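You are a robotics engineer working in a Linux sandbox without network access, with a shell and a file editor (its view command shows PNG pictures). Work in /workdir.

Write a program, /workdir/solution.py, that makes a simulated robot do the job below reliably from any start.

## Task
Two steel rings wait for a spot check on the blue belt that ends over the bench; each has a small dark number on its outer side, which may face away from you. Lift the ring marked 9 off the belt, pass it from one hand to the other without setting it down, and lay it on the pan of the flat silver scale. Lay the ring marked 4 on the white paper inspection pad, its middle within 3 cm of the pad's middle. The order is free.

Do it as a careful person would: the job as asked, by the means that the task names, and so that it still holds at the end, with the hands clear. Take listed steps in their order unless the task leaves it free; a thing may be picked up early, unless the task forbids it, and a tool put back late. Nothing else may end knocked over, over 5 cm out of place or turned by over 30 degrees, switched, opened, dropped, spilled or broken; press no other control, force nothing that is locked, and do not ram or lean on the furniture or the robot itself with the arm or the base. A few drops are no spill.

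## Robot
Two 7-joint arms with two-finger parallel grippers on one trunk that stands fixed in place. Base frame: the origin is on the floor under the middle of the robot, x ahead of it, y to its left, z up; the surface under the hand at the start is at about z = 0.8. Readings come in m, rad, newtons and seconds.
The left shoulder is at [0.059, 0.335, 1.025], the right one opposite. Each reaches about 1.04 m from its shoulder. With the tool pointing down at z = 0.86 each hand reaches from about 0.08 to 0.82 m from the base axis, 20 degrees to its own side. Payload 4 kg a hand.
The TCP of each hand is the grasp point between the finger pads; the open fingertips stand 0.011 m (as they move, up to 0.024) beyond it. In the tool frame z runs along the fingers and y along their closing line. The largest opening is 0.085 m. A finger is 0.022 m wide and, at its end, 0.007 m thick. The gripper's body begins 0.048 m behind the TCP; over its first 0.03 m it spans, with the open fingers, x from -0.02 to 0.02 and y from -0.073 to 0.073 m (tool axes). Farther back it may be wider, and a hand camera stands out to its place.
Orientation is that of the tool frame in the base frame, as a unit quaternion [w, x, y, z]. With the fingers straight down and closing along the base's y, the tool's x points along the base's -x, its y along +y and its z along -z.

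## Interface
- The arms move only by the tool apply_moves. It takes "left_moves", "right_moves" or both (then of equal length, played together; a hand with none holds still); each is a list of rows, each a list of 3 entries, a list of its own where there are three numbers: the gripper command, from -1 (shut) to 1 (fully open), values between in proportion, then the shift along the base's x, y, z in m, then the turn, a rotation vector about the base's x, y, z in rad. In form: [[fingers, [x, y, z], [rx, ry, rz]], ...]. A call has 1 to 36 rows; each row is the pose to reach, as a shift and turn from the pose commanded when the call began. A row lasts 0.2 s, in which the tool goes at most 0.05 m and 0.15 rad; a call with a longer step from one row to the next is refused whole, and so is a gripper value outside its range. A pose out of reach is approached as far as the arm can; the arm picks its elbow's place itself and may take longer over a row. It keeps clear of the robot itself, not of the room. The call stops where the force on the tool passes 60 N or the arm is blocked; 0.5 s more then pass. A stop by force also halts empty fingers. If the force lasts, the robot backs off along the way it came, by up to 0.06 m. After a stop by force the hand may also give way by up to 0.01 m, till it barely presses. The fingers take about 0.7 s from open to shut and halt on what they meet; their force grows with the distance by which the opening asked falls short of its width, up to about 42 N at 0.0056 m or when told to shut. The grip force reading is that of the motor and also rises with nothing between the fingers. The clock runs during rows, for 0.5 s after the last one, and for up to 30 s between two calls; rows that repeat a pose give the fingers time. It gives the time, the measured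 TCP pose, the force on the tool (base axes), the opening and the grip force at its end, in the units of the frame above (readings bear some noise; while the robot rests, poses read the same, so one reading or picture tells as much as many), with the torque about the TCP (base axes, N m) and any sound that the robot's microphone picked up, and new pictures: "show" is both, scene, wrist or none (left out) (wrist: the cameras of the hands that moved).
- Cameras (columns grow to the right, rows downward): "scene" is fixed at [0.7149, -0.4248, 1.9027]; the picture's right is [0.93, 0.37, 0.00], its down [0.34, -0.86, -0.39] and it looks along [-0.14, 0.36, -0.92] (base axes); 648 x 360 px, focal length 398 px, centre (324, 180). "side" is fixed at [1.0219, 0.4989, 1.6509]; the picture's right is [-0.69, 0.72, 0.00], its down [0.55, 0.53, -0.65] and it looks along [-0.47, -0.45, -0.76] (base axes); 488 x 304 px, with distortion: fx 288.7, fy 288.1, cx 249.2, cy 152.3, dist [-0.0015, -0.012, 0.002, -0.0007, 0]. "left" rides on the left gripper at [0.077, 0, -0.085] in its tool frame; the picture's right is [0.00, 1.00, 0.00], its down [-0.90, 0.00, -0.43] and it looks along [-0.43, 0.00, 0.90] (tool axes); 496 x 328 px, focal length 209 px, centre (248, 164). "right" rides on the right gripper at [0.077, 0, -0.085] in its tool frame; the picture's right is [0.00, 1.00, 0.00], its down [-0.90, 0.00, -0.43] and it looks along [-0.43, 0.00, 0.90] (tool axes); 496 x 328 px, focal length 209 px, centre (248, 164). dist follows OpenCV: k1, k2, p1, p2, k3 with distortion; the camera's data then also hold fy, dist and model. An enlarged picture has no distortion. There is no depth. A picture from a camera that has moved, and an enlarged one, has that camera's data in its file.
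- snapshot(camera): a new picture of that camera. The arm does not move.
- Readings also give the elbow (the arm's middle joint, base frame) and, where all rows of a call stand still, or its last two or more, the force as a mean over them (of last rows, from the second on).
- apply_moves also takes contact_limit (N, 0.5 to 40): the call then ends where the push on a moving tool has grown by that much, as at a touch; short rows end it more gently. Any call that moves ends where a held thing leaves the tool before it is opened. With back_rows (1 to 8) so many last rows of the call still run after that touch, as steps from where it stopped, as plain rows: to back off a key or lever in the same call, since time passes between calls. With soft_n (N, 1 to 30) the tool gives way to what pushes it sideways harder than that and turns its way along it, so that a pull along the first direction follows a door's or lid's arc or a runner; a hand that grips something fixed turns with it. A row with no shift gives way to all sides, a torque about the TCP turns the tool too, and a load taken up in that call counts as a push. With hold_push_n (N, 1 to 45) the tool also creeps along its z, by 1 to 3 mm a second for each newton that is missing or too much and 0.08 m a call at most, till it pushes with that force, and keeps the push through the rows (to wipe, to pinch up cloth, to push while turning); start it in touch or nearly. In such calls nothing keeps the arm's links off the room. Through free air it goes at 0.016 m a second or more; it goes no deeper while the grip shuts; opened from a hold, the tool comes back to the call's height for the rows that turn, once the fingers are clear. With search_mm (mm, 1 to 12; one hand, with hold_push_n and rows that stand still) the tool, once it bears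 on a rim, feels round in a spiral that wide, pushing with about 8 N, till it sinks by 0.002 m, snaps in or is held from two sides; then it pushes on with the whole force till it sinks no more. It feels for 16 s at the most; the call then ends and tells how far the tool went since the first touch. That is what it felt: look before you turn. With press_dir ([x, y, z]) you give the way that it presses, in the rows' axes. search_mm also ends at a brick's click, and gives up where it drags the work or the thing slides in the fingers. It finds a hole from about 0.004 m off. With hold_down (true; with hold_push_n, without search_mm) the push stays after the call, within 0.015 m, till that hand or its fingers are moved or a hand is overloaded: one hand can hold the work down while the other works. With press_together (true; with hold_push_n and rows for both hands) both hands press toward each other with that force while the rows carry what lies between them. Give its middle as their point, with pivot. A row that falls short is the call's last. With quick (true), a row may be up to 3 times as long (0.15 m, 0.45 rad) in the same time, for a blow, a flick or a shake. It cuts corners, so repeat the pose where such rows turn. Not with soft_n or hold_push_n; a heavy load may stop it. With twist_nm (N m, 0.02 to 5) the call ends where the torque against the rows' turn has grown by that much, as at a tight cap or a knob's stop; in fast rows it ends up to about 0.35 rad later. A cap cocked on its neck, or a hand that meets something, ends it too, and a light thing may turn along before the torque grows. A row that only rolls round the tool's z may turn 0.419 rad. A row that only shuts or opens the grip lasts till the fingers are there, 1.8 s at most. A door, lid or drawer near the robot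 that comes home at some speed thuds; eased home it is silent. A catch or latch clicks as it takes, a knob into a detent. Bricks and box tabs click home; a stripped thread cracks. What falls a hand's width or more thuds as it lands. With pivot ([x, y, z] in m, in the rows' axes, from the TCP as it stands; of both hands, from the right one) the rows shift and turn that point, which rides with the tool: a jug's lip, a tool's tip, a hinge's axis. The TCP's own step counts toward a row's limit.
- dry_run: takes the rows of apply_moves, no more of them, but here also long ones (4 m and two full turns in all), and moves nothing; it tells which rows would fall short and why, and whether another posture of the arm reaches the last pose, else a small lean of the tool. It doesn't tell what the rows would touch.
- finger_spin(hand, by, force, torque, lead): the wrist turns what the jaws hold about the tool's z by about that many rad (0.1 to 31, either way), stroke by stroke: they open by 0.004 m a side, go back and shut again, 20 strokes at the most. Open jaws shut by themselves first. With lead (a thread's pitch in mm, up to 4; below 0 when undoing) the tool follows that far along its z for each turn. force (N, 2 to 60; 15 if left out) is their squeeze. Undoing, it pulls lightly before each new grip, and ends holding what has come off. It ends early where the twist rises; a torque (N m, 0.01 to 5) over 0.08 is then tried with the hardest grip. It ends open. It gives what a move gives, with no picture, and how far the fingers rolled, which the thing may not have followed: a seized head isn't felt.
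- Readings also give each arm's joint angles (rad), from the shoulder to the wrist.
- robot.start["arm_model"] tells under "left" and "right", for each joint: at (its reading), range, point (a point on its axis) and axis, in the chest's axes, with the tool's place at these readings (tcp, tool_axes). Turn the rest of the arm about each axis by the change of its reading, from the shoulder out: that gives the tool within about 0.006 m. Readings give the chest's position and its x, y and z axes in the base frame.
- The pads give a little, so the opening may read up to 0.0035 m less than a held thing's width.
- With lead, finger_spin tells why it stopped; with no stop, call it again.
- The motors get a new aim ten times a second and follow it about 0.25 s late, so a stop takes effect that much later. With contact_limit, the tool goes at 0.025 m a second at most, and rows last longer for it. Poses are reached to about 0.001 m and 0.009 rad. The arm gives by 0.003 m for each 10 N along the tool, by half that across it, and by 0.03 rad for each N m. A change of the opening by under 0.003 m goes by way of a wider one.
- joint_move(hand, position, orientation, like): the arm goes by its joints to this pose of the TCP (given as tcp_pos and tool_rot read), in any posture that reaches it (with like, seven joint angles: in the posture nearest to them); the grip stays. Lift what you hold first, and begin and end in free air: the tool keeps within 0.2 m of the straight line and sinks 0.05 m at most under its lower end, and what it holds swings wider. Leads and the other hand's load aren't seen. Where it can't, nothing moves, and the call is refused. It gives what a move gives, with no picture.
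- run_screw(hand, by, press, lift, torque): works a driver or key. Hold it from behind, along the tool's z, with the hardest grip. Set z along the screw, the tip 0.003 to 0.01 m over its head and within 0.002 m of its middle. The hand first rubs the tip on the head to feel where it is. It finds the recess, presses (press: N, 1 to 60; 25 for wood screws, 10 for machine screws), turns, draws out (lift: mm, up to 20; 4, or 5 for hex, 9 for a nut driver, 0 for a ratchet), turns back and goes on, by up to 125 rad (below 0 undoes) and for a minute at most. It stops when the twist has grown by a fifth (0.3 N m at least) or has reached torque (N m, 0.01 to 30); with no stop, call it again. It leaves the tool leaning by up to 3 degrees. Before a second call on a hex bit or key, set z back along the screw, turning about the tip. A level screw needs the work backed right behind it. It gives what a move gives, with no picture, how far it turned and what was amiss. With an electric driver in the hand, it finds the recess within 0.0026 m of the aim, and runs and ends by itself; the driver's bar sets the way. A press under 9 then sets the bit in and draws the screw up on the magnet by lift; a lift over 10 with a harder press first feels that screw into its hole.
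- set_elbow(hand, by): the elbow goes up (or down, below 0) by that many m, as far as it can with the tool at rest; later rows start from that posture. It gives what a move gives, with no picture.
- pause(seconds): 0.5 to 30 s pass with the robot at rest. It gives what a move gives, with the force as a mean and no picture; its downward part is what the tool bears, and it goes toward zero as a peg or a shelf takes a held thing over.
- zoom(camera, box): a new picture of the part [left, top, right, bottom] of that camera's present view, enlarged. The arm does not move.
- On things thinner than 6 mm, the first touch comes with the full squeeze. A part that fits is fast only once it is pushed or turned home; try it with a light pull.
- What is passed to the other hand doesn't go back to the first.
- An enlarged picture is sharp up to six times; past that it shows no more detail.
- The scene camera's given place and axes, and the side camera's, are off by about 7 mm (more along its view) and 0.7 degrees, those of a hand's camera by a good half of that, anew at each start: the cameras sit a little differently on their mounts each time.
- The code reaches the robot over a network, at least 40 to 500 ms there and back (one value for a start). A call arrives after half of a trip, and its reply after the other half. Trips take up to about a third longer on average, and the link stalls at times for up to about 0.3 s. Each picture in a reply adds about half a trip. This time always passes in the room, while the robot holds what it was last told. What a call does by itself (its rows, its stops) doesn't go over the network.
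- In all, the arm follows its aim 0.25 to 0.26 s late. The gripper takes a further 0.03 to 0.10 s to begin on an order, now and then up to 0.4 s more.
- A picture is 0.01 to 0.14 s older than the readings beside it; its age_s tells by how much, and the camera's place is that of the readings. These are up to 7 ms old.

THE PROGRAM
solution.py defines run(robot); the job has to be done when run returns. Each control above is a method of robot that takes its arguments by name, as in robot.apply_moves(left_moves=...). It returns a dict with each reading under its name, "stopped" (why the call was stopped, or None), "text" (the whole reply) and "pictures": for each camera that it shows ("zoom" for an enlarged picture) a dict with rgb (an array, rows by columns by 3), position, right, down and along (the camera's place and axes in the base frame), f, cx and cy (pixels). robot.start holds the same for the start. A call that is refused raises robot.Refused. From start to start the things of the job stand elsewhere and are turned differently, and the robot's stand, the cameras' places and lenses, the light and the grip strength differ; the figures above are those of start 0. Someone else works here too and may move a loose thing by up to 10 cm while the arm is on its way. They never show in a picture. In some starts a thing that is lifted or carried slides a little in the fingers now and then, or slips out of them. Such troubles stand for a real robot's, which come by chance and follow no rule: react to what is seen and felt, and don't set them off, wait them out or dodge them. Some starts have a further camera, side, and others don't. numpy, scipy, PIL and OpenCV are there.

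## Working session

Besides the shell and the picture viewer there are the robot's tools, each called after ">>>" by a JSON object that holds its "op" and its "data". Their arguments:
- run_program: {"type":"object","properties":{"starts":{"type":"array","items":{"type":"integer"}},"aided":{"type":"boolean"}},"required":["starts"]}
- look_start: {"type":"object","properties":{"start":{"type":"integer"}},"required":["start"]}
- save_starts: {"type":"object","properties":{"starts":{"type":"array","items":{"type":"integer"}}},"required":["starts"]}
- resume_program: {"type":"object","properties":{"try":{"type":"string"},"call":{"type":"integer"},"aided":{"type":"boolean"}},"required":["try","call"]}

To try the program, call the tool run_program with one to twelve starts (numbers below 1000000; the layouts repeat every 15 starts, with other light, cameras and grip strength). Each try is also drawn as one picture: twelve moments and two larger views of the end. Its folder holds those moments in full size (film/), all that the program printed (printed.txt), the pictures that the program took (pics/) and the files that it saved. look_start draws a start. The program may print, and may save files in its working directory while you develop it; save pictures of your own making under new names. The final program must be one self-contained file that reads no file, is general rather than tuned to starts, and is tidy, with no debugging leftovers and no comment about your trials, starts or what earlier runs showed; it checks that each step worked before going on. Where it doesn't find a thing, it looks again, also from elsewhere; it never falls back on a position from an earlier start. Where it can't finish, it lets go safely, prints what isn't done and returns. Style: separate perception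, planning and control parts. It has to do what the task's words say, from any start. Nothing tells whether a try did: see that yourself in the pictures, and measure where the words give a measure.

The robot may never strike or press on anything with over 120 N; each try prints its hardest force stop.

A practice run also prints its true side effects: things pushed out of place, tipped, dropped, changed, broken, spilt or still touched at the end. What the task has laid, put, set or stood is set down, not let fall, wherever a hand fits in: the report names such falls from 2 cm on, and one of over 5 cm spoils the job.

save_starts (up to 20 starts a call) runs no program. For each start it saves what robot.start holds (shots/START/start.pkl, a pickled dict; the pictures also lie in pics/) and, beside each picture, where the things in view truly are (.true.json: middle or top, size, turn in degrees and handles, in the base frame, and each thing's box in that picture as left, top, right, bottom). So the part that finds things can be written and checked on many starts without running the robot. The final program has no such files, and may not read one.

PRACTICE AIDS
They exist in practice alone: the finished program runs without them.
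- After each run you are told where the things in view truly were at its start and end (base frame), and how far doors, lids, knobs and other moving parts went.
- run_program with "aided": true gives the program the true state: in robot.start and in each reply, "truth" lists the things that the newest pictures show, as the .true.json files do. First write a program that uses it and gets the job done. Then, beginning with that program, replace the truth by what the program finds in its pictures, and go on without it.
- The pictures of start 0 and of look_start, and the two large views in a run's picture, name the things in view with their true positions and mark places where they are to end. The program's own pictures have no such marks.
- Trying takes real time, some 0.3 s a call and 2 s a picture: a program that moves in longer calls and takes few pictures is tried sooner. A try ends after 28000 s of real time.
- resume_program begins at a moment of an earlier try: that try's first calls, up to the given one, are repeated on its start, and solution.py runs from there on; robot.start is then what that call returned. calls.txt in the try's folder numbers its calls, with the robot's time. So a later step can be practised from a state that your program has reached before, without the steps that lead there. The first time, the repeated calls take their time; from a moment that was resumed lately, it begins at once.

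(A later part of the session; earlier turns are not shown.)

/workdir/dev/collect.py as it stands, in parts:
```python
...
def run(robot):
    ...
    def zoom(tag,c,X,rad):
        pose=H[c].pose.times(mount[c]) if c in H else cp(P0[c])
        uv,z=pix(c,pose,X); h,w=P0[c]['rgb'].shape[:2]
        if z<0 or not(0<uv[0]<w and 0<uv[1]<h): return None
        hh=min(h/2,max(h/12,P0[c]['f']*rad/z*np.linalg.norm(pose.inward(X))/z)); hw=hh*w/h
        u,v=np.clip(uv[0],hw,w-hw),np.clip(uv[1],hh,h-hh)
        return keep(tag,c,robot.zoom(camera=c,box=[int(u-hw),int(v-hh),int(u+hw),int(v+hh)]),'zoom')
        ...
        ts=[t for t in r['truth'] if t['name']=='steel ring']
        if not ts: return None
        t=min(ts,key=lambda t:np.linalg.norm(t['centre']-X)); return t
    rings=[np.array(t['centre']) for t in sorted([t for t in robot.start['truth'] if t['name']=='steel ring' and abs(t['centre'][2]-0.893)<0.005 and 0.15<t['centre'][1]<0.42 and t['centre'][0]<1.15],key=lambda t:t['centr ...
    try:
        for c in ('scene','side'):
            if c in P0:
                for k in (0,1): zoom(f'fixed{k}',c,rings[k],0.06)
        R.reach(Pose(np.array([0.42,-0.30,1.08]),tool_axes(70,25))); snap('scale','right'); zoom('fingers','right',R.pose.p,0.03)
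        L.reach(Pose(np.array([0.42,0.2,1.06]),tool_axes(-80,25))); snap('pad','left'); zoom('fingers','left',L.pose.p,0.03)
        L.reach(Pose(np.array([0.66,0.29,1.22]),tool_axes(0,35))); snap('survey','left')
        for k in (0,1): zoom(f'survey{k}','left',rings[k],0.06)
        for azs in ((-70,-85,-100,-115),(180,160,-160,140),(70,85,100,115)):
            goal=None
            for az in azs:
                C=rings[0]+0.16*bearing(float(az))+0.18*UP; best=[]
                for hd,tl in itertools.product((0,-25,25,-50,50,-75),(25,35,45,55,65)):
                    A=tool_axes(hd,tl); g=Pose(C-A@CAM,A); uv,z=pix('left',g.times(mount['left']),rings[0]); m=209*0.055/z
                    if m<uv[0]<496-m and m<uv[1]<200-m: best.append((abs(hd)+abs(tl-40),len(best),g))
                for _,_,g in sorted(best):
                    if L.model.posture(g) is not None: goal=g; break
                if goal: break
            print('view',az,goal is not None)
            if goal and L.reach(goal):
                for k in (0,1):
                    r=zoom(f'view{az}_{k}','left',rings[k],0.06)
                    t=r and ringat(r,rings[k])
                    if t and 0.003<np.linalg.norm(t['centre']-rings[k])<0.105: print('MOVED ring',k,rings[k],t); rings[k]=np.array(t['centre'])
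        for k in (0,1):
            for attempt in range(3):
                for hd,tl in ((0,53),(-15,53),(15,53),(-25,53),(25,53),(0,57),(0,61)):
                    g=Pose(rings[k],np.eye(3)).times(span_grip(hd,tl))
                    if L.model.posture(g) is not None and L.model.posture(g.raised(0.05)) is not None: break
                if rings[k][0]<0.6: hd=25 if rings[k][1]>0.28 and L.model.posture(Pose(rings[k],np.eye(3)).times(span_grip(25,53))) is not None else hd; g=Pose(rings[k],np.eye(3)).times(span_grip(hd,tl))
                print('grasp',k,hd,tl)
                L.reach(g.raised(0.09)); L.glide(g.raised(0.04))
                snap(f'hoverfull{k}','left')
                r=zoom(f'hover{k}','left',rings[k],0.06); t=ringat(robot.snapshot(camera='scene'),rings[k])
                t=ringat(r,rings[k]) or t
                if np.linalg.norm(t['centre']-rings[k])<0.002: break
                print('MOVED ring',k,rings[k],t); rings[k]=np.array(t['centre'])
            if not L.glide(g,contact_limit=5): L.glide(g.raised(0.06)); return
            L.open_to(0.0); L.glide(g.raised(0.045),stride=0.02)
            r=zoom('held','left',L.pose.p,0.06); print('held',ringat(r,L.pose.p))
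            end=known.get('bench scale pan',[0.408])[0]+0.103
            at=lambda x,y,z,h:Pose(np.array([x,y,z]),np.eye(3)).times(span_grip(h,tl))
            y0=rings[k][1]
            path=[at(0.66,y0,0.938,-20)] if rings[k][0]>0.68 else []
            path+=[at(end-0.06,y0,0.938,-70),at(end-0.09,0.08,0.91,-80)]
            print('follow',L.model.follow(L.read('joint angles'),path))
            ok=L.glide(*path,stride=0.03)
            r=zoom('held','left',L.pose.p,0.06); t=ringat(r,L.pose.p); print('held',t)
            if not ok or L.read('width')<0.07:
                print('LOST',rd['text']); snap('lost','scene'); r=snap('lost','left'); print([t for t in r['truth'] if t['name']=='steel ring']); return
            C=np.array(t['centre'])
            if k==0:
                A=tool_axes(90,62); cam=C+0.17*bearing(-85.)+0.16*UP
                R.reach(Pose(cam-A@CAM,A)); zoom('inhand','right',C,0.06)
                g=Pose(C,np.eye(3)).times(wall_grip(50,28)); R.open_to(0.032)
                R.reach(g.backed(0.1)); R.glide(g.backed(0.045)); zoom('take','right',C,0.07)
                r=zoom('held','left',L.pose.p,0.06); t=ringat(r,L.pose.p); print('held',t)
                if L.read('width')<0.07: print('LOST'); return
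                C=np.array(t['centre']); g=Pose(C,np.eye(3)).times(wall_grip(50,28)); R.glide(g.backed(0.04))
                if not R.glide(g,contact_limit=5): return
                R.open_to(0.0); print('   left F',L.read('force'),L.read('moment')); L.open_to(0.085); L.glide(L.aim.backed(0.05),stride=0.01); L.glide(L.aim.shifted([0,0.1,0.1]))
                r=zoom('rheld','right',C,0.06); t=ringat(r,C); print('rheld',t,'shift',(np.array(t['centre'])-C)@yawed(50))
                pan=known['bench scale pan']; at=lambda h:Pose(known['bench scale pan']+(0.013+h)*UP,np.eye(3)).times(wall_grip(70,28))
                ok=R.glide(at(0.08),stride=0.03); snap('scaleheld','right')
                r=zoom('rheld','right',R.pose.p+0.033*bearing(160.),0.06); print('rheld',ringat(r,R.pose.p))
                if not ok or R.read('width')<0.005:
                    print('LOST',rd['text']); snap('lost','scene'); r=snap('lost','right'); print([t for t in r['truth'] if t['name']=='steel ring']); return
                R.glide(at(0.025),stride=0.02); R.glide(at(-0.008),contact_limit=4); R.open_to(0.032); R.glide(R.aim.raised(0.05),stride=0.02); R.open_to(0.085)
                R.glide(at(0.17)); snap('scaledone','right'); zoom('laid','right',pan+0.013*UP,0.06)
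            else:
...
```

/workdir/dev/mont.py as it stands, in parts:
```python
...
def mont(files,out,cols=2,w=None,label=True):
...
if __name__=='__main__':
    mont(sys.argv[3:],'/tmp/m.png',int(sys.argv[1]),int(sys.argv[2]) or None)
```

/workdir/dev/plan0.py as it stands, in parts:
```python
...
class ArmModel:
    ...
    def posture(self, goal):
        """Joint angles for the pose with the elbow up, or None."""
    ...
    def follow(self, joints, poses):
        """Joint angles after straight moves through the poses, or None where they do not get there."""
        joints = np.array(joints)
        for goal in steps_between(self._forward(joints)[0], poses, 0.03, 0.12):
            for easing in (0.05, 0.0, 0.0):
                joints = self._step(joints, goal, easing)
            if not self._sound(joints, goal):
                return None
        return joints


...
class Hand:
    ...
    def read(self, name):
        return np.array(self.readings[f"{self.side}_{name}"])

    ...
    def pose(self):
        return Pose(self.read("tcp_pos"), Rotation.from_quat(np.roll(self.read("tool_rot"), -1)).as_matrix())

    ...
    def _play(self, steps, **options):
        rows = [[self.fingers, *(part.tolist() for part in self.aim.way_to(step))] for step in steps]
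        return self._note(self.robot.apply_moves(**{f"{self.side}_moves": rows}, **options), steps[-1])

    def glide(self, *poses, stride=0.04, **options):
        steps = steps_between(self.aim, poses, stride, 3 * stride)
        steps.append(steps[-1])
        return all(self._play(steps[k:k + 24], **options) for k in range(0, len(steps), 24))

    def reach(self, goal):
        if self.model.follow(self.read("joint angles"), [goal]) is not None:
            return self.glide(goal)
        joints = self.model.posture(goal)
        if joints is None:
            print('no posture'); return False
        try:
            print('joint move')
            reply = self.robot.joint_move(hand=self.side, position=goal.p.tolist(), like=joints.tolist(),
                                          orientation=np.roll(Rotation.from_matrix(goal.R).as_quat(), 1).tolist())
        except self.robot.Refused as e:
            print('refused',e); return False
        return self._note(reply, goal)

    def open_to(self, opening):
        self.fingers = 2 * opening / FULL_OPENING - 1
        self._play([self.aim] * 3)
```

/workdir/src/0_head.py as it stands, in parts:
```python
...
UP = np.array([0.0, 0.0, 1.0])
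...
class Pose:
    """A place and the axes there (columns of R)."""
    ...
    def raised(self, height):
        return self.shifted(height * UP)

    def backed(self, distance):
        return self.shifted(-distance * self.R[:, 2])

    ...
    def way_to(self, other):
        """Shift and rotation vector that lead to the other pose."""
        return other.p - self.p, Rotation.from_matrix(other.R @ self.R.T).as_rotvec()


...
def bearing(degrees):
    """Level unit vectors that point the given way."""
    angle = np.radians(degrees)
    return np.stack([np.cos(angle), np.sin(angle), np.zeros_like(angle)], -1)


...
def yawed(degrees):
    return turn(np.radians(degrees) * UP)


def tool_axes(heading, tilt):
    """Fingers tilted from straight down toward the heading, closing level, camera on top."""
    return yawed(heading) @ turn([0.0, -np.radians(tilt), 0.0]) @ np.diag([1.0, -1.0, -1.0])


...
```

>>> {"op": "run_program", "data": {"starts": [1,9], "aided": true}}

```text
start 1: the program ran to its end; ended at 47 s after 39 calls; force stops 0; side effects: none; picture: runs/006_start1/film.png
truly, at the start (base frame, m): steel ring middle [0.824, 0.277, 0.893], turned 160.0 degrees; bench scale pan top [0.408, -0.32, 0.818], turned -90.0 degrees; steel ring middle [0.686, 0.303, 0.893], turned 140.0 degrees; inspection pad middle [0.493, -0.103, 0.804], turned 103.0 degrees; height gauge lever middle [0.648, -0.193, 0.938], turned to -0.0 degrees (shut 0.0, open 60.0); bench scale middle [0.39, -0.32, 0.809], turned -90.0 degrees; gauge platen middle [0.65, -0.15, 0.838], slid to -0.0 (shut 0.0, open 0.055)
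truly, at the end (base frame, m): steel ring middle [0.824, 0.277, 0.893], turned 160.0 degrees; bench scale pan top [0.408, -0.32, 0.818], turned -90.0 degrees; steel ring middle [0.421, 0.073, 0.813], turned 59.0 degrees; inspection pad middle [0.493, -0.103, 0.804], turned 103.0 degrees; gauge platen middle [0.65, -0.15, 0.838], slid to -0.0 (shut 0.0, open 0.055); height gauge middle [0.67, -0.15, 0.905], turned -90.0 degrees; height gauge lever middle [0.648, -0.193, 0.938], turned to -0.0 degrees (shut 0.0, open 60.0); height gauge zero button middle [0.735, -0.105, 0.839], slid to -0.0 (shut 0.0, open 0.004); bench scale middle [0.39, -0.32, 0.809], turned -90.0 degrees; rubber stamp middle [0.67, -0.295, 0.839], turned -90.0 degrees; ink pad middle [0.845, -0.03, 0.808], turned -90.0 degrees
truly, parts that move: height gauge lever turns from 0 (shut) to 60 (open) degrees: -0 at the start, -0 to -0 on the way, -0 at the end; gauge platen slides from 0 (shut) to 55 (open) mm: -0 at the start, -0 to -0 on the way, -0 at the end; bench scale tare button slides from 0 (shut) to 2 (open) mm: -0 at the start, -0 to -0 on the way, -0 at the end; tool drawer slides from 0 (shut) to 360 (open) mm: 0 at the start, 0 to 0 on the way, 0 at the end; gauge start button slides from 0 (shut) to 4 (open) mm: -0 at the start, -0 to -0 on the way, -0 at the end; mastering button slides from 0 (shut) to 4 (open) mm: -0 at the start, -0 to -0 on the way, -0 at the end; reset button slides from 0 (shut) to 4 (open) mm: -0 at the start, -0 to -0 on the way, -0 at the end; height gauge zero button slides from 0 (shut) to 4 (open) mm: -0 at the start, -0 to -0 on the way, -0 at the end
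0.707 0.446 0.959] err [-0.6 -0.7 -0.7] 0.003 q [-0.11  0.85  0.71  1.17  1.99 -1.41 -1.34] el 1.301 w 0.0849 F [ 0.2 -0.5  1.2] M [ 0.04  0.04 -0.02]  
grasp 0 0 53
  left t 26.7 [0.657 0.285 0.991] err [ 1.1 -1.  -0.6] 0.002 q [ 0.84  0.5   0.99  2.1   0.93 -0.38 -1.19] el 1.3914 w 0.0849 F [ 0.5 -0.5  0.2] M [-0.01  0.02 -0.01]  
  left t 28.1 [0.657 0.285 0.941] err [ 1.2 -1.4 -0.7] 0.002 q [ 0.84  0.67  1.03  2.16  0.76 -0.57 -1.1 ] el 1.3495 w 0.0849 F [-0.8 -0.4 -0.2] M [-0.01  0.02  0.01]  
  left t 31.3 [0.657 0.285 0.901] err [ 1.9 -1.2  0.1] 0.002 q [ 0.82  0.8   1.03  2.19  0.65 -0.7  -1.07] el 1.3129 w 0.0849 F [0.  0.2 0.2] M [0.   0.01 0.  ]  
  left t 32.8 [0.657 0.285 0.901] err [ 2.4 -0.4 -1. ] 0.002 q [ 0.82  0.8   1.03  2.19  0.65 -0.7  -1.06] el 1.3134 w 0.08 F [-0.4 -3.1  3.7] M [-0.05 -0.08 -0.1 ]  
  left t 34.3 [0.657 0.285 0.946] err [ 0.2 -0.2  0.7] 0.002 q [ 0.84  0.66  1.03  2.15  0.78 -0.56 -1.11] el 1.3552 w 0.08 F [ 0.7 -0.3 -4.2] M [-0.02  0.    0.04]  
held {'name': 'steel ring', 'centre': [0.663, 0.285, 0.936], 'size': [0.08, 0.08, 0.026], 'yaw': 140.0, 'tilt': 0, 'foot_top_z': [0.923, 0.949]}
follow [ 0.53136672  0.57203029  0.71615545  2.28016591  1.63012656 -1.28723469 -0.45402385]
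  left t 39.7 [0.42  0.084 0.918] err [1.3 0.2 1.5] 0.004 q [ 0.57  0.59  0.78  2.29  1.62 -1.32 -0.45] el 1.3712 w 0.0727 F [ 0.1  0.3 -1.2] M [ 0.02 -0.01 -0.01]  ['heard: thud']
held {'name': 'steel ring', 'centre': [0.421, 0.072, 0.814], 'size': [0.08, 0.08, 0.026], 'yaw': 59.0, 'tilt': 1, 'foot_top_z': [0.8, 0.828]}
  right t 40.9 [ 0.436 -0.058  0.866] err [  16.6  241.5 -213.2] 0.733 q [ 0.08  0.05  0.39  1.8  -0.47  1.31  1.66] el 1.4428 w 0.0851 F [ 0.4 -0.2 -0.1] M [ 0.   -0.01 -0.02] stopped in row 1 (left hand): the held thing left the tool; the commanded pose is now the measured one 
  right t 42.7 [ 0.419 -0.3    1.079] err [ 0.2  0.  -0.3] 0.003 q [ 0.08  0.05  0.39  1.8  -0.47  1.31  1.66] el 1.4431 w 0.0317 F [-0.1 -1.2  0. ] M [ 0.03  0.   -0.05]  
  right t 45.4 [0.412 0.011 0.921] err [ 1.1 -1.1  1.2] 0.007 q [ 0.79  0.32  0.08  2.08 -0.38  0.28  0.5 ] el 1.4236 w 0.0317 F [0.5 1.4 0. ] M [ 0.01 -0.01  0.  ]  
  right t 46.7 [0.429 0.03  0.873] err [ 1.2 -0.   1.4] 0.007 q [ 0.72  0.47 -0.02  2.06 -0.42  0.15  0.55] el 1.3986 w 0.0317 F [ 0.  -0.6  0.1] M [-0.01  0.02 -0.02]  
held {'name': 'steel ring', 'centre': [0.421, 0.073, 0.813], 'size': [0.08, 0.08, 0.026], 'yaw': 59.0, 'tilt': 0, 'foot_top_z': [0.8, 0.826]}
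LOST

start 9: the program ran to its end; ended at 99 s after 82 calls; force stops 0; side effects: none; picture: runs/006_start9/film.png
truly, at the start (base frame, m): steel ring middle [1.018, 0.356, 0.893], turned -127.0 degrees; bench scale pan top [0.408, -0.27, 0.818], turned -90.0 degrees; steel ring middle [0.846, 0.338, 0.893], turned -99.0 degrees; inspection pad middle [0.366, -0.018, 0.804], turned 34.0 degrees; height gauge lever middle [0.648, -0.143, 0.938], turned to -0.0 degrees (shut 0.0, open 60.0); gauge platen middle [0.65, -0.1, 0.838], slid to -0.0 (shut 0.0, open 0.055); height gauge middle [0.67, -0.1, 0.905], turned -90.0 degrees; bench scale middle [0.39, -0.27, 0.809], turned -90.0 degrees; rubber stamp middle [0.67, -0.245, 0.839], turned -90.0 degrees; height gauge zero button middle [0.735, -0.055, 0.839], slid to -0.0 (shut 0.0, open 0.004); bench scale tare button middle [0.304, -0.325, 0.819], slid to -0.0 (shut 0.0, open 0.002); gauge start button middle [0.775, -0.245, 0.864], slid to -0.0 (shut 0.0, open 0.004); tool drawer middle [0.403, -0.28, 0.687], slid to 0.0 (shut 0.0, open 0.36); mastering button middle [0.775, -0.3, 0.864], slid to -0.0 (shut 0.0, open 0.004); nail brush middle [0.7, -0.36, 0.817], turned -88.0 degrees
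truly, at the end (base frame, m): steel ring middle [0.365, -0.017, 0.822], turned 153.0 degrees; bench scale pan top [0.408, -0.27, 0.818], turned -90.0 degrees; steel ring middle [0.409, -0.268, 0.831], turned -155.0 degrees; inspection pad middle [0.366, -0.018, 0.804], turned 34.0 degrees; bench scale middle [0.39, -0.27, 0.809], turned -90.0 degrees; bench scale tare button middle [0.304, -0.325, 0.819], slid to -0.0 (shut 0.0, open 0.002); height gauge lever middle [0.648, -0.143, 0.938], turned to -0.0 degrees (shut 0.0, open 60.0); rubber stamp middle [0.67, -0.245, 0.839], turned -90.0 degrees; tool drawer middle [0.403, -0.28, 0.687], slid to 0.0 (shut 0.0, open 0.36); gauge platen middle [0.65, -0.1, 0.838], slid to -0.0 (shut 0.0, open 0.055); nail brush middle [0.7, -0.36, 0.817], turned -88.0 degrees; height gauge middle [0.67, -0.1, 0.905], turned -90.0 degrees; sponge middle [0.675, -0.485, 0.816]; mastering button middle [0.775, -0.3, 0.864], slid to -0.0 (shut 0.0, open 0.004); gauge start button middle [0.775, -0.245, 0.864], slid to -0.0 (shut 0.0, open 0.004); reset button middle [0.775, -0.355, 0.864], slid to -0.0 (shut 0.0, open 0.004)
truly, parts that move: height gauge lever turns from 0 (shut) to 60 (open) degrees: -0 at the start, -0 to -0 on the way, -0 at the end; gauge platen slides from 0 (shut) to 55 (open) mm: -0 at the start, -0 to -0 on the way, -0 at the end; height gauge zero button slides from 0 (shut) to 4 (open) mm: -0 at the start, -0 to -0 on the way, -0 at the end; bench scale tare button slides from 0 (shut) to 2 (open) mm: -0 at the start, -0 to -0 on the way, -0 at the end; gauge start button slides from 0 (shut) to 4 (open) mm: -0 at the start, -0 to -0 on the way, -0 at the end; tool drawer slides from 0 (shut) to 360 (open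) mm: 0 at the start, 0 to 0 on the way, 0 at the end; mastering button slides from 0 (shut) to 4 (open) mm: -0 at the start, -0 to -0 on the way, -0 at the end; air valve turns from 0 (shut) to 90 (open) degrees: 0 at the start, 0 to 0 on the way, 0 at the end
2  0.01]  
  left t 76.3 [1.014 0.356 0.901] err [-3.4  0.7 -1.8] 0.008 q [ 0.1   1.3   0.67  0.52  2.18 -0.54 -2.74] el 1.1362 w 0.085 F [-0.8  0.6  0.3] M [-0.01 -0.03  0.02]  
  left t 77.9 [1.014 0.356 0.901] err [-2.5  0.4 -2.4] 0.008 q [ 0.11  1.29  0.67  0.52  2.18 -0.54 -2.73] el 1.138 w 0.0796 F [ 1.1  1.1 -0.1] M [ 0.13 -0.13  0.04]  
  left t 79.8 [1.014 0.356 0.946] err [ 2.   1.5 41.1] 0.04 q [ 0.11  1.3   0.73  0.48  2.18 -0.62 -2.79] el 1.1328 w 0.0796 F [ 0.4 -0.5 -2.6] M [-0.07 -0.1  -0.05] stopped in row 4 (left hand): the arm was blocked; the commanded pose is now the measured one 
held {'name': 'steel ring', 'centre': [1.012, 0.355, 0.894], 'size': [0.08, 0.08, 0.026], 'yaw': -127.0, 'tilt': 2, 'foot_top_z': [0.879, 0.909]}
follow [-0.27041065  0.52777377 -0.36543836  2.25115663  1.74537908 -0.73132813 -0.52628342]
  left t 85.4 [0.444 0.305 0.941] err [-0.4  1.3 -2.6] 0.007 q [-1.26  0.75 -1.    2.05  2.68 -0.76 -1.14] el 1.3356 w 0.0796 F [ 0.8 -0.6 -3.6] M [ 0.02  0.   -0.04]  
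  left t 88.0 [0.42  0.084 0.918] err [ 0.4  1.  -2.4] 0.006 q [-0.75  0.85 -1.14  2.23  2.44 -0.2  -1.17] el 1.3062 w 0.0796 F [-0.2  0.  -4.4] M [-0.02  0.02 -0.02]  
held {'name': 'steel ring', 'centre': [0.42, 0.082, 0.91], 'size': [0.08, 0.08, 0.026], 'yaw': 153.0, 'tilt': 1, 'foot_top_z': [0.896, 0.924]}
  left t 89.5 [0.351 0.065 0.95 ] err [-1.3  0.1 -1.8] 0.005 q [-0.83  0.77 -1.36  2.4   2.3  -0.08 -1.18] el 1.3298 w 0.0796 F [-0.7 -0.8 -4.7] M [0.02 0.03 0.05]  
  left t 91.4 [ 0.365 -0.014  0.86 ] err [ 1.1  1.6 -1.5] 0.005 q [-0.42  1.22 -1.3   2.38  2.49  0.48 -1.25] el 1.1729 w 0.0796 F [ 0.6  0.7 -4.4] M [0.02 0.03 0.01]  
  left t 93.6 [ 0.365 -0.014  0.822] err [  0.3   2.  -11.2] 0.006 q [-0.41  1.33 -1.27  2.38  2.56  0.54 -1.22] el 1.1316 w 0.0796 F [ 0.6  0.7 -3.8] M [0.03 0.05 0.  ] stopped in row 1 (left hand): the force on the tool changed by as much as was asked; the commanded pose now lies on the row's line, as far along as the tool got 
  left t 95.0 [ 0.365 -0.016  0.834] err [ 0.   0.1 -0.2] 0.0 q [-0.41  1.33 -1.27  2.38  2.56  0.53 -1.22] el 1.1316 w 0.0855 F [-0.2 -0.4 -0.3] M [-0.01 -0.03 -0.03]  
  left t 96.6 [ 0.365 -0.016  0.884] err [0.3 0.5 0.1] 0.003 q [-0.44  1.16 -1.34  2.37  2.4   0.43 -1.23] el 1.1991 w 0.0855 F [ 0.  -0.6  1.2] M [0.02 0.01 0.02]  
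  left t 98.0 [0.358 0.025 0.97 ] err [-0.  -2.3 -0.3] 0.009 q [-0.71  0.72 -1.39  2.35  2.23 -0.04 -1.23] el 1.3468 w 0.0855 F [-0.2  0.1  0.7] M [ 0.   -0.03  0.02]
```

```bash
cd /workdir; grep -v "^held" runs/006_start9/printed.txt | sed -E 's/ F \[.*M \[[^]]*\]//' | cut -c1-170 | head -42; grep -E "MOVED|view" runs/006_start1/printed.txt | cut -c1-200; cat > dev/data.py <<'E'
import pickle,cv2,numpy as np,glob
def load(run):
    D=pickle.load(open(f'/workdir/runs/{run}/data.pkl','rb'))
    for d in D: d['pic']['rgb']=cv2.imdecode(d['pic']['rgb'],1); d['run']=run
    return D
def show(D,cols=4,w=400,out='/tmp/m.png'):
    from mont import mont
    ims=[]
    for d in D:
        i=d['pic']['rgb'][:,:,::-1]; i=cv2.resize(i,(w,int(i.shape[0]*w/i.shape[1])),interpolation=cv2.INTER_AREA)
        cv2.putText(i,f"{d['run'][4:]} {d['tag']} {d['cam']}",(3,12),0,0.42,(0,0,255),1); ims.append(i)
    mont(ims,out,cols)
E
cd dev; python3 -c "
from data import *
D=load('006_start9'); print([d['tag'] for d in D]); show([d for d in D if d['tag'] not in('end','hoverfull1','hoverfull0')][:30],5,300)"
```

```text
  right t 4.7 [ 0.42 -0.3   1.08] err [-0.1  1.1 -0.4] 0.007 q [-0.22  0.06  0.09  1.78 -0.46  1.31  1.65] el 1.4439 w 0.0852  
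  left t 8.7 [0.42 0.2  1.06] err [ 0.3 -0.9 -0.7] 0.004 q [-0.55  0.13 -0.62  1.79 -0.38  1.16  1.47] el 1.4437 w 0.0849  
  left t 12.1 [0.66 0.29 1.22] err [1.4 1.2 0.5] 0.003 q [-0.13  0.29 -0.33  1.16  0.2   1.11 -0.19] el 1.429 w 0.0849  
view -85 True
  left t 15.2 [0.847 0.173 0.959] err [1.7 2.2 2.4] 0.001 q [ 0.35  1.01 -0.04  0.69  0.53  1.05 -0.97] el 1.2485 w 0.0849  
view 180 True
  left t 17.6 [0.692 0.338 0.958] err [-0.1 -0.5  2.3] 0.004 q [-0.03  0.48 -0.02  1.89  0.81 -0.01 -0.79] el 1.3986 w 0.0849  
view 85 True
  left t 20.3 [0.847 0.503 0.959] err [0.2 2.4 1. ] 0.002 q [-0.61  1.18 -1.07  0.62  0.64  1.1   0.57] el 1.1912 w 0.0849  
grasp 0 0 53
  left t 22.6 [0.842 0.338 0.991] err [ 2.1  1.3 -0.3] 0.002 q [-0.08  0.7  -0.11  1.45  0.53  0.08 -0.48] el 1.3458 w 0.0849  
  left t 23.8 [0.842 0.338 0.941] err [ 0.2  0.  -2.3] 0.004 q [-0.01  0.76  0.01  1.49  0.51 -0.04 -0.5 ] el 1.3323 w 0.0849  
  left t 26.5 [0.842 0.338 0.901] err [-0.1 -0.7 -0.5] 0.004 q [ 0.04  0.83  0.09  1.52  0.47 -0.15 -0.5 ] el 1.309 w 0.0849  
  left t 27.9 [0.842 0.338 0.901] err [-0.1 -0.3 -0.9] 0.005 q [ 0.03  0.83  0.09  1.52  0.47 -0.14 -0.5 ] el 1.3107 w 0.0799  
  left t 29.3 [0.842 0.338 0.946] err [-0.7 -0.5  0.6] 0.005 q [-0.02  0.76 -0.01  1.48  0.51 -0.03 -0.49] el 1.3287 w 0.0799  
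follow [-0.59790431  0.67448424 -0.84546808  2.24054405  1.91598193 -0.43144602 -0.66408062]
  left t 34.9 [0.427 0.141 0.925] err [ 0.2  2.5 -0.5] 0.005 q [-0.62  0.57 -0.63  2.24  1.97 -0.65 -0.65] el 1.3839 w 0.0799  
  left t 36.0 [0.42  0.084 0.918] err [-1.2  1.2  0.2] 0.002 q [-0.49  0.61 -0.69  2.24  1.84 -0.54 -0.6 ] el 1.3701 w 0.0799  
  right t 38.4 [ 0.437 -0.051  0.961] err [ 1.7  1.4 -4.7] 0.002 q [-0.12  0.56 -0.18  2.07 -1.28  1.06  2.54] el 1.3806 w 0.0852  
  right t 40.2 [ 0.437 -0.051  0.961] err [ 1.6  1.6 -4.7] 0.003 q [-0.12  0.56 -0.18  2.07 -1.28  1.06  2.54] el 1.3806 w 0.032  
  right t 43.5 [0.413 0.018 1.016] err [0.2 0.3 0.7] 0.003 q [ 1.11  0.18  0.45  1.9  -0.28  0.61  0.38] el 1.4407 w 0.032  
  right t 44.7 [0.43  0.037 0.968] err [-0.3  1.2 -0.2] 0.002 q [ 1.03  0.3   0.38  1.92 -0.41  0.49  0.49] el 1.4259 w 0.032  
  right t 45.9 [0.432 0.039 0.963] err [-0.   0.6  0.8] 0.003 q [ 1.03  0.32  0.36  1.92 -0.42  0.48  0.5 ] el 1.4236 w 0.032  
  right t 48.3 [0.444 0.053 0.928] err [-0.7  2.7  4.3] 0.003 q [ 0.95  0.41  0.28  1.92 -0.5   0.38  0.57] el 1.4083 w 0.032  
  right t 49.9 [0.444 0.053 0.928] err [-0.1  1.   3.7] 0.017 q [ 0.98  0.41  0.3   1.92 -0.49  0.38  0.54] el 1.4097 w 0.0152  
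   left F [ 1.1 -3.7 -3.3] [0.11 0.03 0.6 ]
  left t 51.2 [0.42  0.084 0.918] err [-1.5  0.9  0.3] 0.005 q [-0.49  0.61 -0.69  2.24  1.84 -0.54 -0.61] el 1.3734 w 0.085  
  left t 53.0 [0.413 0.123 0.948] err [0.1 0.6 1.2] 0.005 q [-0.61  0.5  -0.65  2.23  2.02 -0.7  -0.75] el 1.3982 w 0.085  
  left t 54.6 [0.413 0.223 1.048] err [-2.2 -0.  -0.7] 0.004 q [-0.84  0.28 -0.52  2.01  2.3  -1.22 -0.98] el 1.429 w 0.085  
rheld {'name': 'steel ring', 'centre': [0.423, 0.076, 0.907], 'size': [0.08, 0.08, 0.026], 'yaw': -175.0, 'tilt': 1, 'foot_top_z': [0.893, 0.921]} shift [-0.00165535 -0.0
  right t 57.9 [ 0.437 -0.287  0.93 ] err [ 2.7 -0.4 -2. ] 0.005 q [-0.18  0.28  0.12  2.09 -0.7   0.88  2.  ] el 1.4289 w 0.0145  
rheld {'name': 'steel ring', 'centre': [0.406, -0.269, 0.916], 'size': [0.08, 0.08, 0.026], 'yaw': -155.0, 'tilt': 2, 'foot_top_z': [0.902, 0.931]}
  right t 59.5 [ 0.437 -0.287  0.875] err [ 0.4 -0.4 -2.1] 0.006 q [-0.19  0.4   0.11  2.16 -0.84  0.75  2.19] el 1.4102 w 0.0145  
  right t 61.6 [ 0.437 -0.287  0.842] err [-0.8 -2.5 -5.7] 0.005 q [-0.22  0.47  0.07  2.18 -0.93  0.67  2.3 ] el 1.4 w 0.0145 stopped in row 2 (right hand): the force on
  right t 63.0 [ 0.438 -0.284  0.848] err [ 0.  -0.1  0. ] 0.002 q [-0.22  0.47  0.07  2.18 -0.93  0.67  2.3 ] el 1.3972 w 0.0315  
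  right t 64.4 [ 0.438 -0.284  0.898] err [ 0.5 -0.7 -0.2] 0.0 q [-0.18  0.35  0.12  2.13 -0.79  0.79  2.11] el 1.4201 w 0.0315  
  right t 66.0 [ 0.438 -0.284  0.898] err [ 0.4 -0.7 -0.1] 0.0 q [-0.18  0.35  0.12  2.13 -0.79  0.79  2.11] el 1.4195 w 0.0848  
  right t 67.6 [ 0.437 -0.287  1.02 ] err [-1.2  0.3  0.5] 0.002 q [-0.14  0.15  0.16  1.91 -0.57  1.13  1.79] el 1.4413 w 0.0848  
grasp 1 0 53
  left t 72.4 [1.014 0.356 0.991] err [-3.8 -0.8 -0. ] 0.008 q [ 0.06  1.24  0.74  0.33  2.27 -0.74 -2.91] el 1.1581 w 0.085  
  left t 73.6 [1.014 0.356 0.941] err [-2.   1.3 -0.8] 0.008 q [ 0.1   1.25  0.69  0.48  2.22 -0.61 -2.79] el 1.1515 w 0.085  
  left t 76.3 [1.014 0.356 0.901] err [-3.4  0.7 -1.8] 0.008 q [ 0.1   1.3   0.67  0.52  2.18 -0.54 -2.74] el 1.1362 w 0.085  
view -70 True
view 180 True
MOVED ring 0 [0.686 0.303 0.893] {'name': 'steel ring', 'centre': [0.661, 0.285, 0.893], 'size': [0.08, 0.08, 0.026], 'yaw': 140.0, 'tilt': 0, 'foot_top_z': [0.88, 0.906]}
view 70 True
['fixed0', 'fixed1', 'fixed0', 'fixed1', 'scale', 'fingers', 'pad', 'fingers', 'survey', 'survey0', 'survey1', 'view-85_0', 'view180_0', 'view85_0', 'hoverfull0', 'hover0', 'held', 'held', 'inhand', 'take', 'held', 'rheld', 'scaleheld', 'rheld', 'scaledone', 'laid', 'hoverfull1', 'hover1', 'held', 'held', 'padheld', 'padlow', 'paddone', 'laid', 'end', 'laid', 'laid']
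```

View /tmp/m.png

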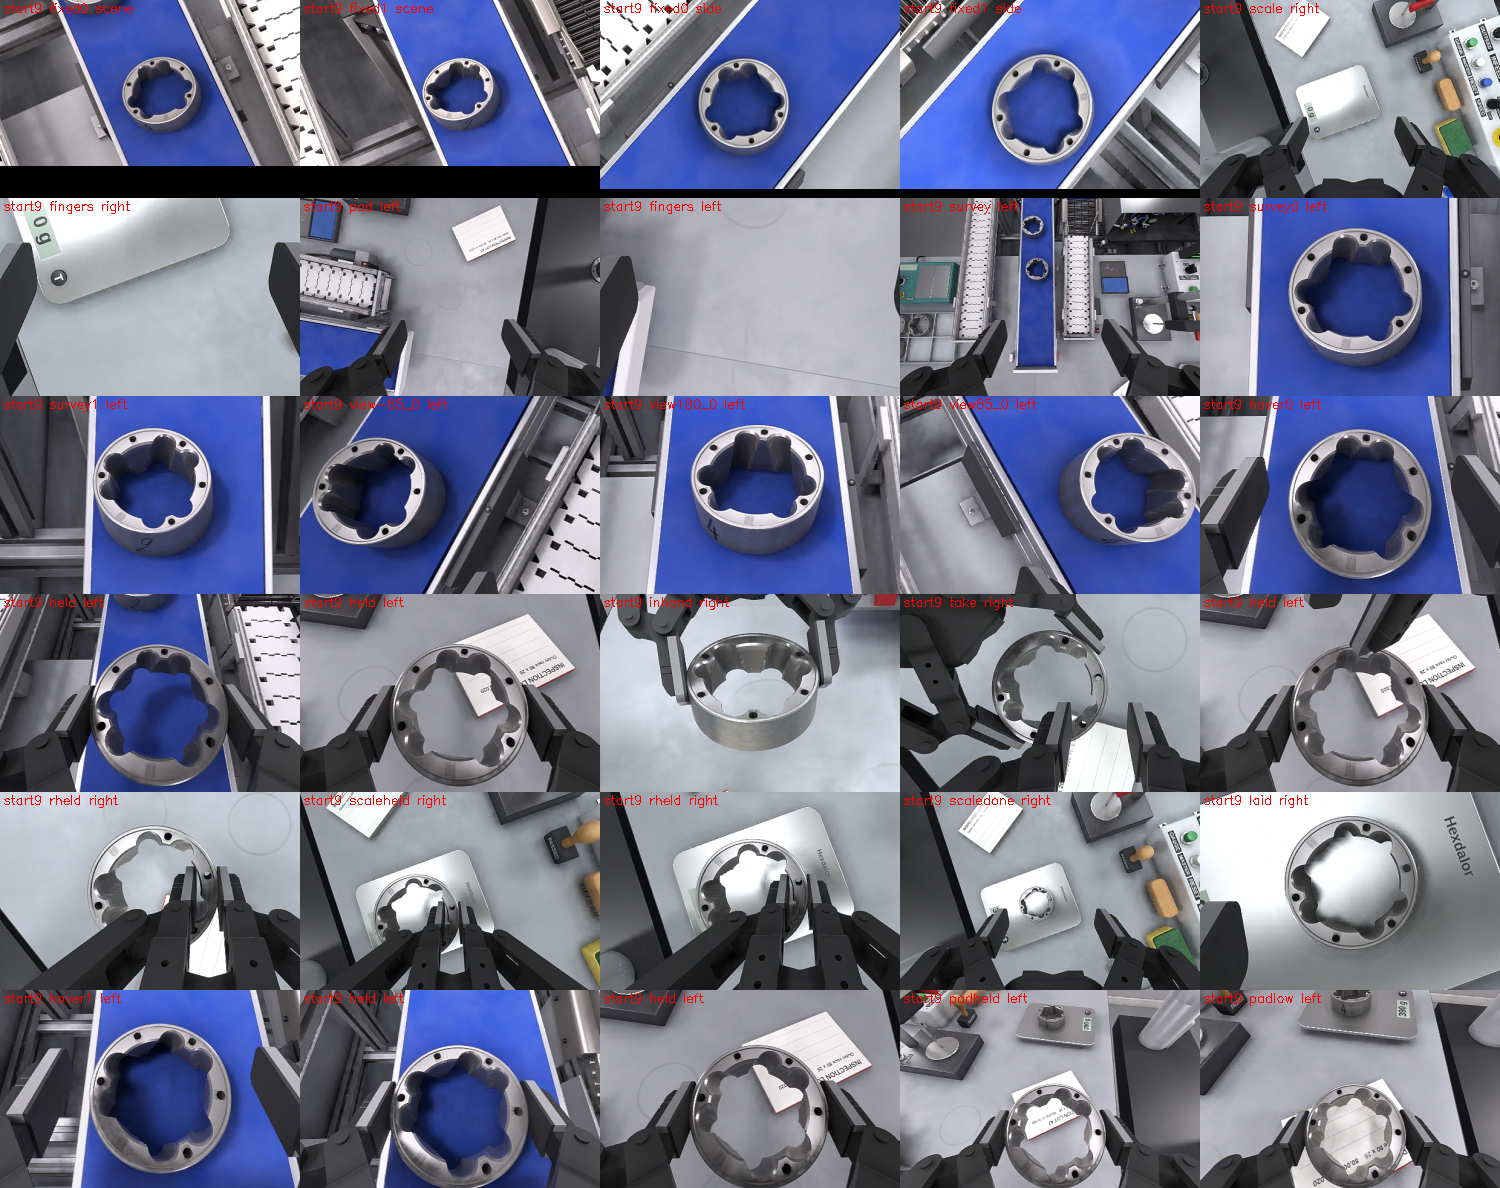

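```bash
cd /workdir; python3 - <<'E'
s=open('dev/plan0.py').read()
s=s.replace('''        if self.model.follow(self.read("joint angles"), [goal]) is not None:
            return self.glide(goal)
        joints = self.model.posture(goal)
        if joints is None:
            print('no posture'); return False
''','''        followed = self.model.follow(self.read("joint angles"), [goal])
        joints = self.model.posture(goal)
        print('   followed',None if followed is None else followed.round(2),'canon',None if joints is None else joints.round(2))
        if followed is not None and (joints is None or np.abs(followed-joints).max()<0.7):
            return self.glide(goal)
        if joints is None:
            print('no posture'); return False
''')
s=s.replace('''    def open_to(self''','''    def settle(self, goal):
        for _ in range(3):
            shift, rotation = self.pose.way_to(goal)
            if np.linalg.norm(shift)<0.0007: break
            self._play([Pose(self.aim.p+shift, self.aim.R)]*2)
            print('      settled',(self.pose.way_to(goal)[0]*1000).round(1))

    def open_to(self''')
s=s.replace('for easing in (0.05, 0.0, 0.0):','for easing in (0.0, 0.0, 0.0):')
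open('dev/plan0.py','w').write(s)
s=open('dev/collect.py').read()
s=s.replace("C=rings[0]+0.16*bearing(float(az))+0.18*UP","C=rings[0]+0.20*bearing(float(az))+0.18*UP")
s=s.replace("for hd,tl in ((0,53),(-15,53),(15,53),(-25,53),(25,53),(0,57),(0,61)):","for hd,tl in ((0,53 if rings[k][0]<0.97 else 56),(-15,53),(15,53),(-25,53),(25,53),(0,57),(0,61)):")
s=s.replace("if not L.glide(g,contact_limit=5): L.glide(g.raised(0.06)); return","L.glide(g.raised(0.027),stride=0.01); L.settle(g.raised(0.027))\n            if not L.glide(L.aim.raised(-0.027),contact_limit=5): L.glide(g.raised(0.06)); return\n            print('grasp err',(L.pose.way_to(g)[0]*1000).round(1))")
s=s.replace("L.glide(g.raised(0.045),stride=0.02)","L.glide(g.raised(0.045).backed(0.02 if rings[k][0]>0.9 else 0),stride=0.01)")
s=s.replace("R.glide(g.backed(0.04))\n                if not R.glide(g,contact_limit=5): return","R.glide(g.backed(0.032),stride=0.01); R.settle(g.backed(0.032))\n                if not R.glide(R.aim.backed(-0.032),contact_limit=5): return\n                print('take err',(R.pose.way_to(g)[0]*1000).round(1))")
s=s.replace("'shift',(np.array(t['centre'])-C)@yawed(50))","'shift',(np.array(t['centre'])-C)@yawed(50)); print('INHAND',((np.array(t['centre'])-R.pose.p)@yawed(50)).round(4),'planned',((C-g.p)@yawed(50)).round(4))")
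s=s.replace("zoom('fingers','right',R.pose.p,0.03)","zoom('fingers','right',R.pose.p,0.042)").replace("zoom('fingers','left',L.pose.p,0.03)","zoom('fingers','left',L.pose.p,0.042)")
s=s.replace("Pose(np.array([0.42,0.2,1.06]),tool_axes(-80,25))","Pose(np.array([0.40,0.15,1.06]),tool_axes(-80,25))")
s=s.replace("            ok=L.glide(*path,stride=0.03)\n","            ok=L.glide(*path,stride=0.03)\n            if 'thud' in rd['text']: print('THUD')\n")
open('dev/collect.py','w').write(s)
E
cat src/0_head.py dev/plan0.py dev/collect.py > solution.py; python3 -m py_compile solution.py
```

```text
(no output)
```

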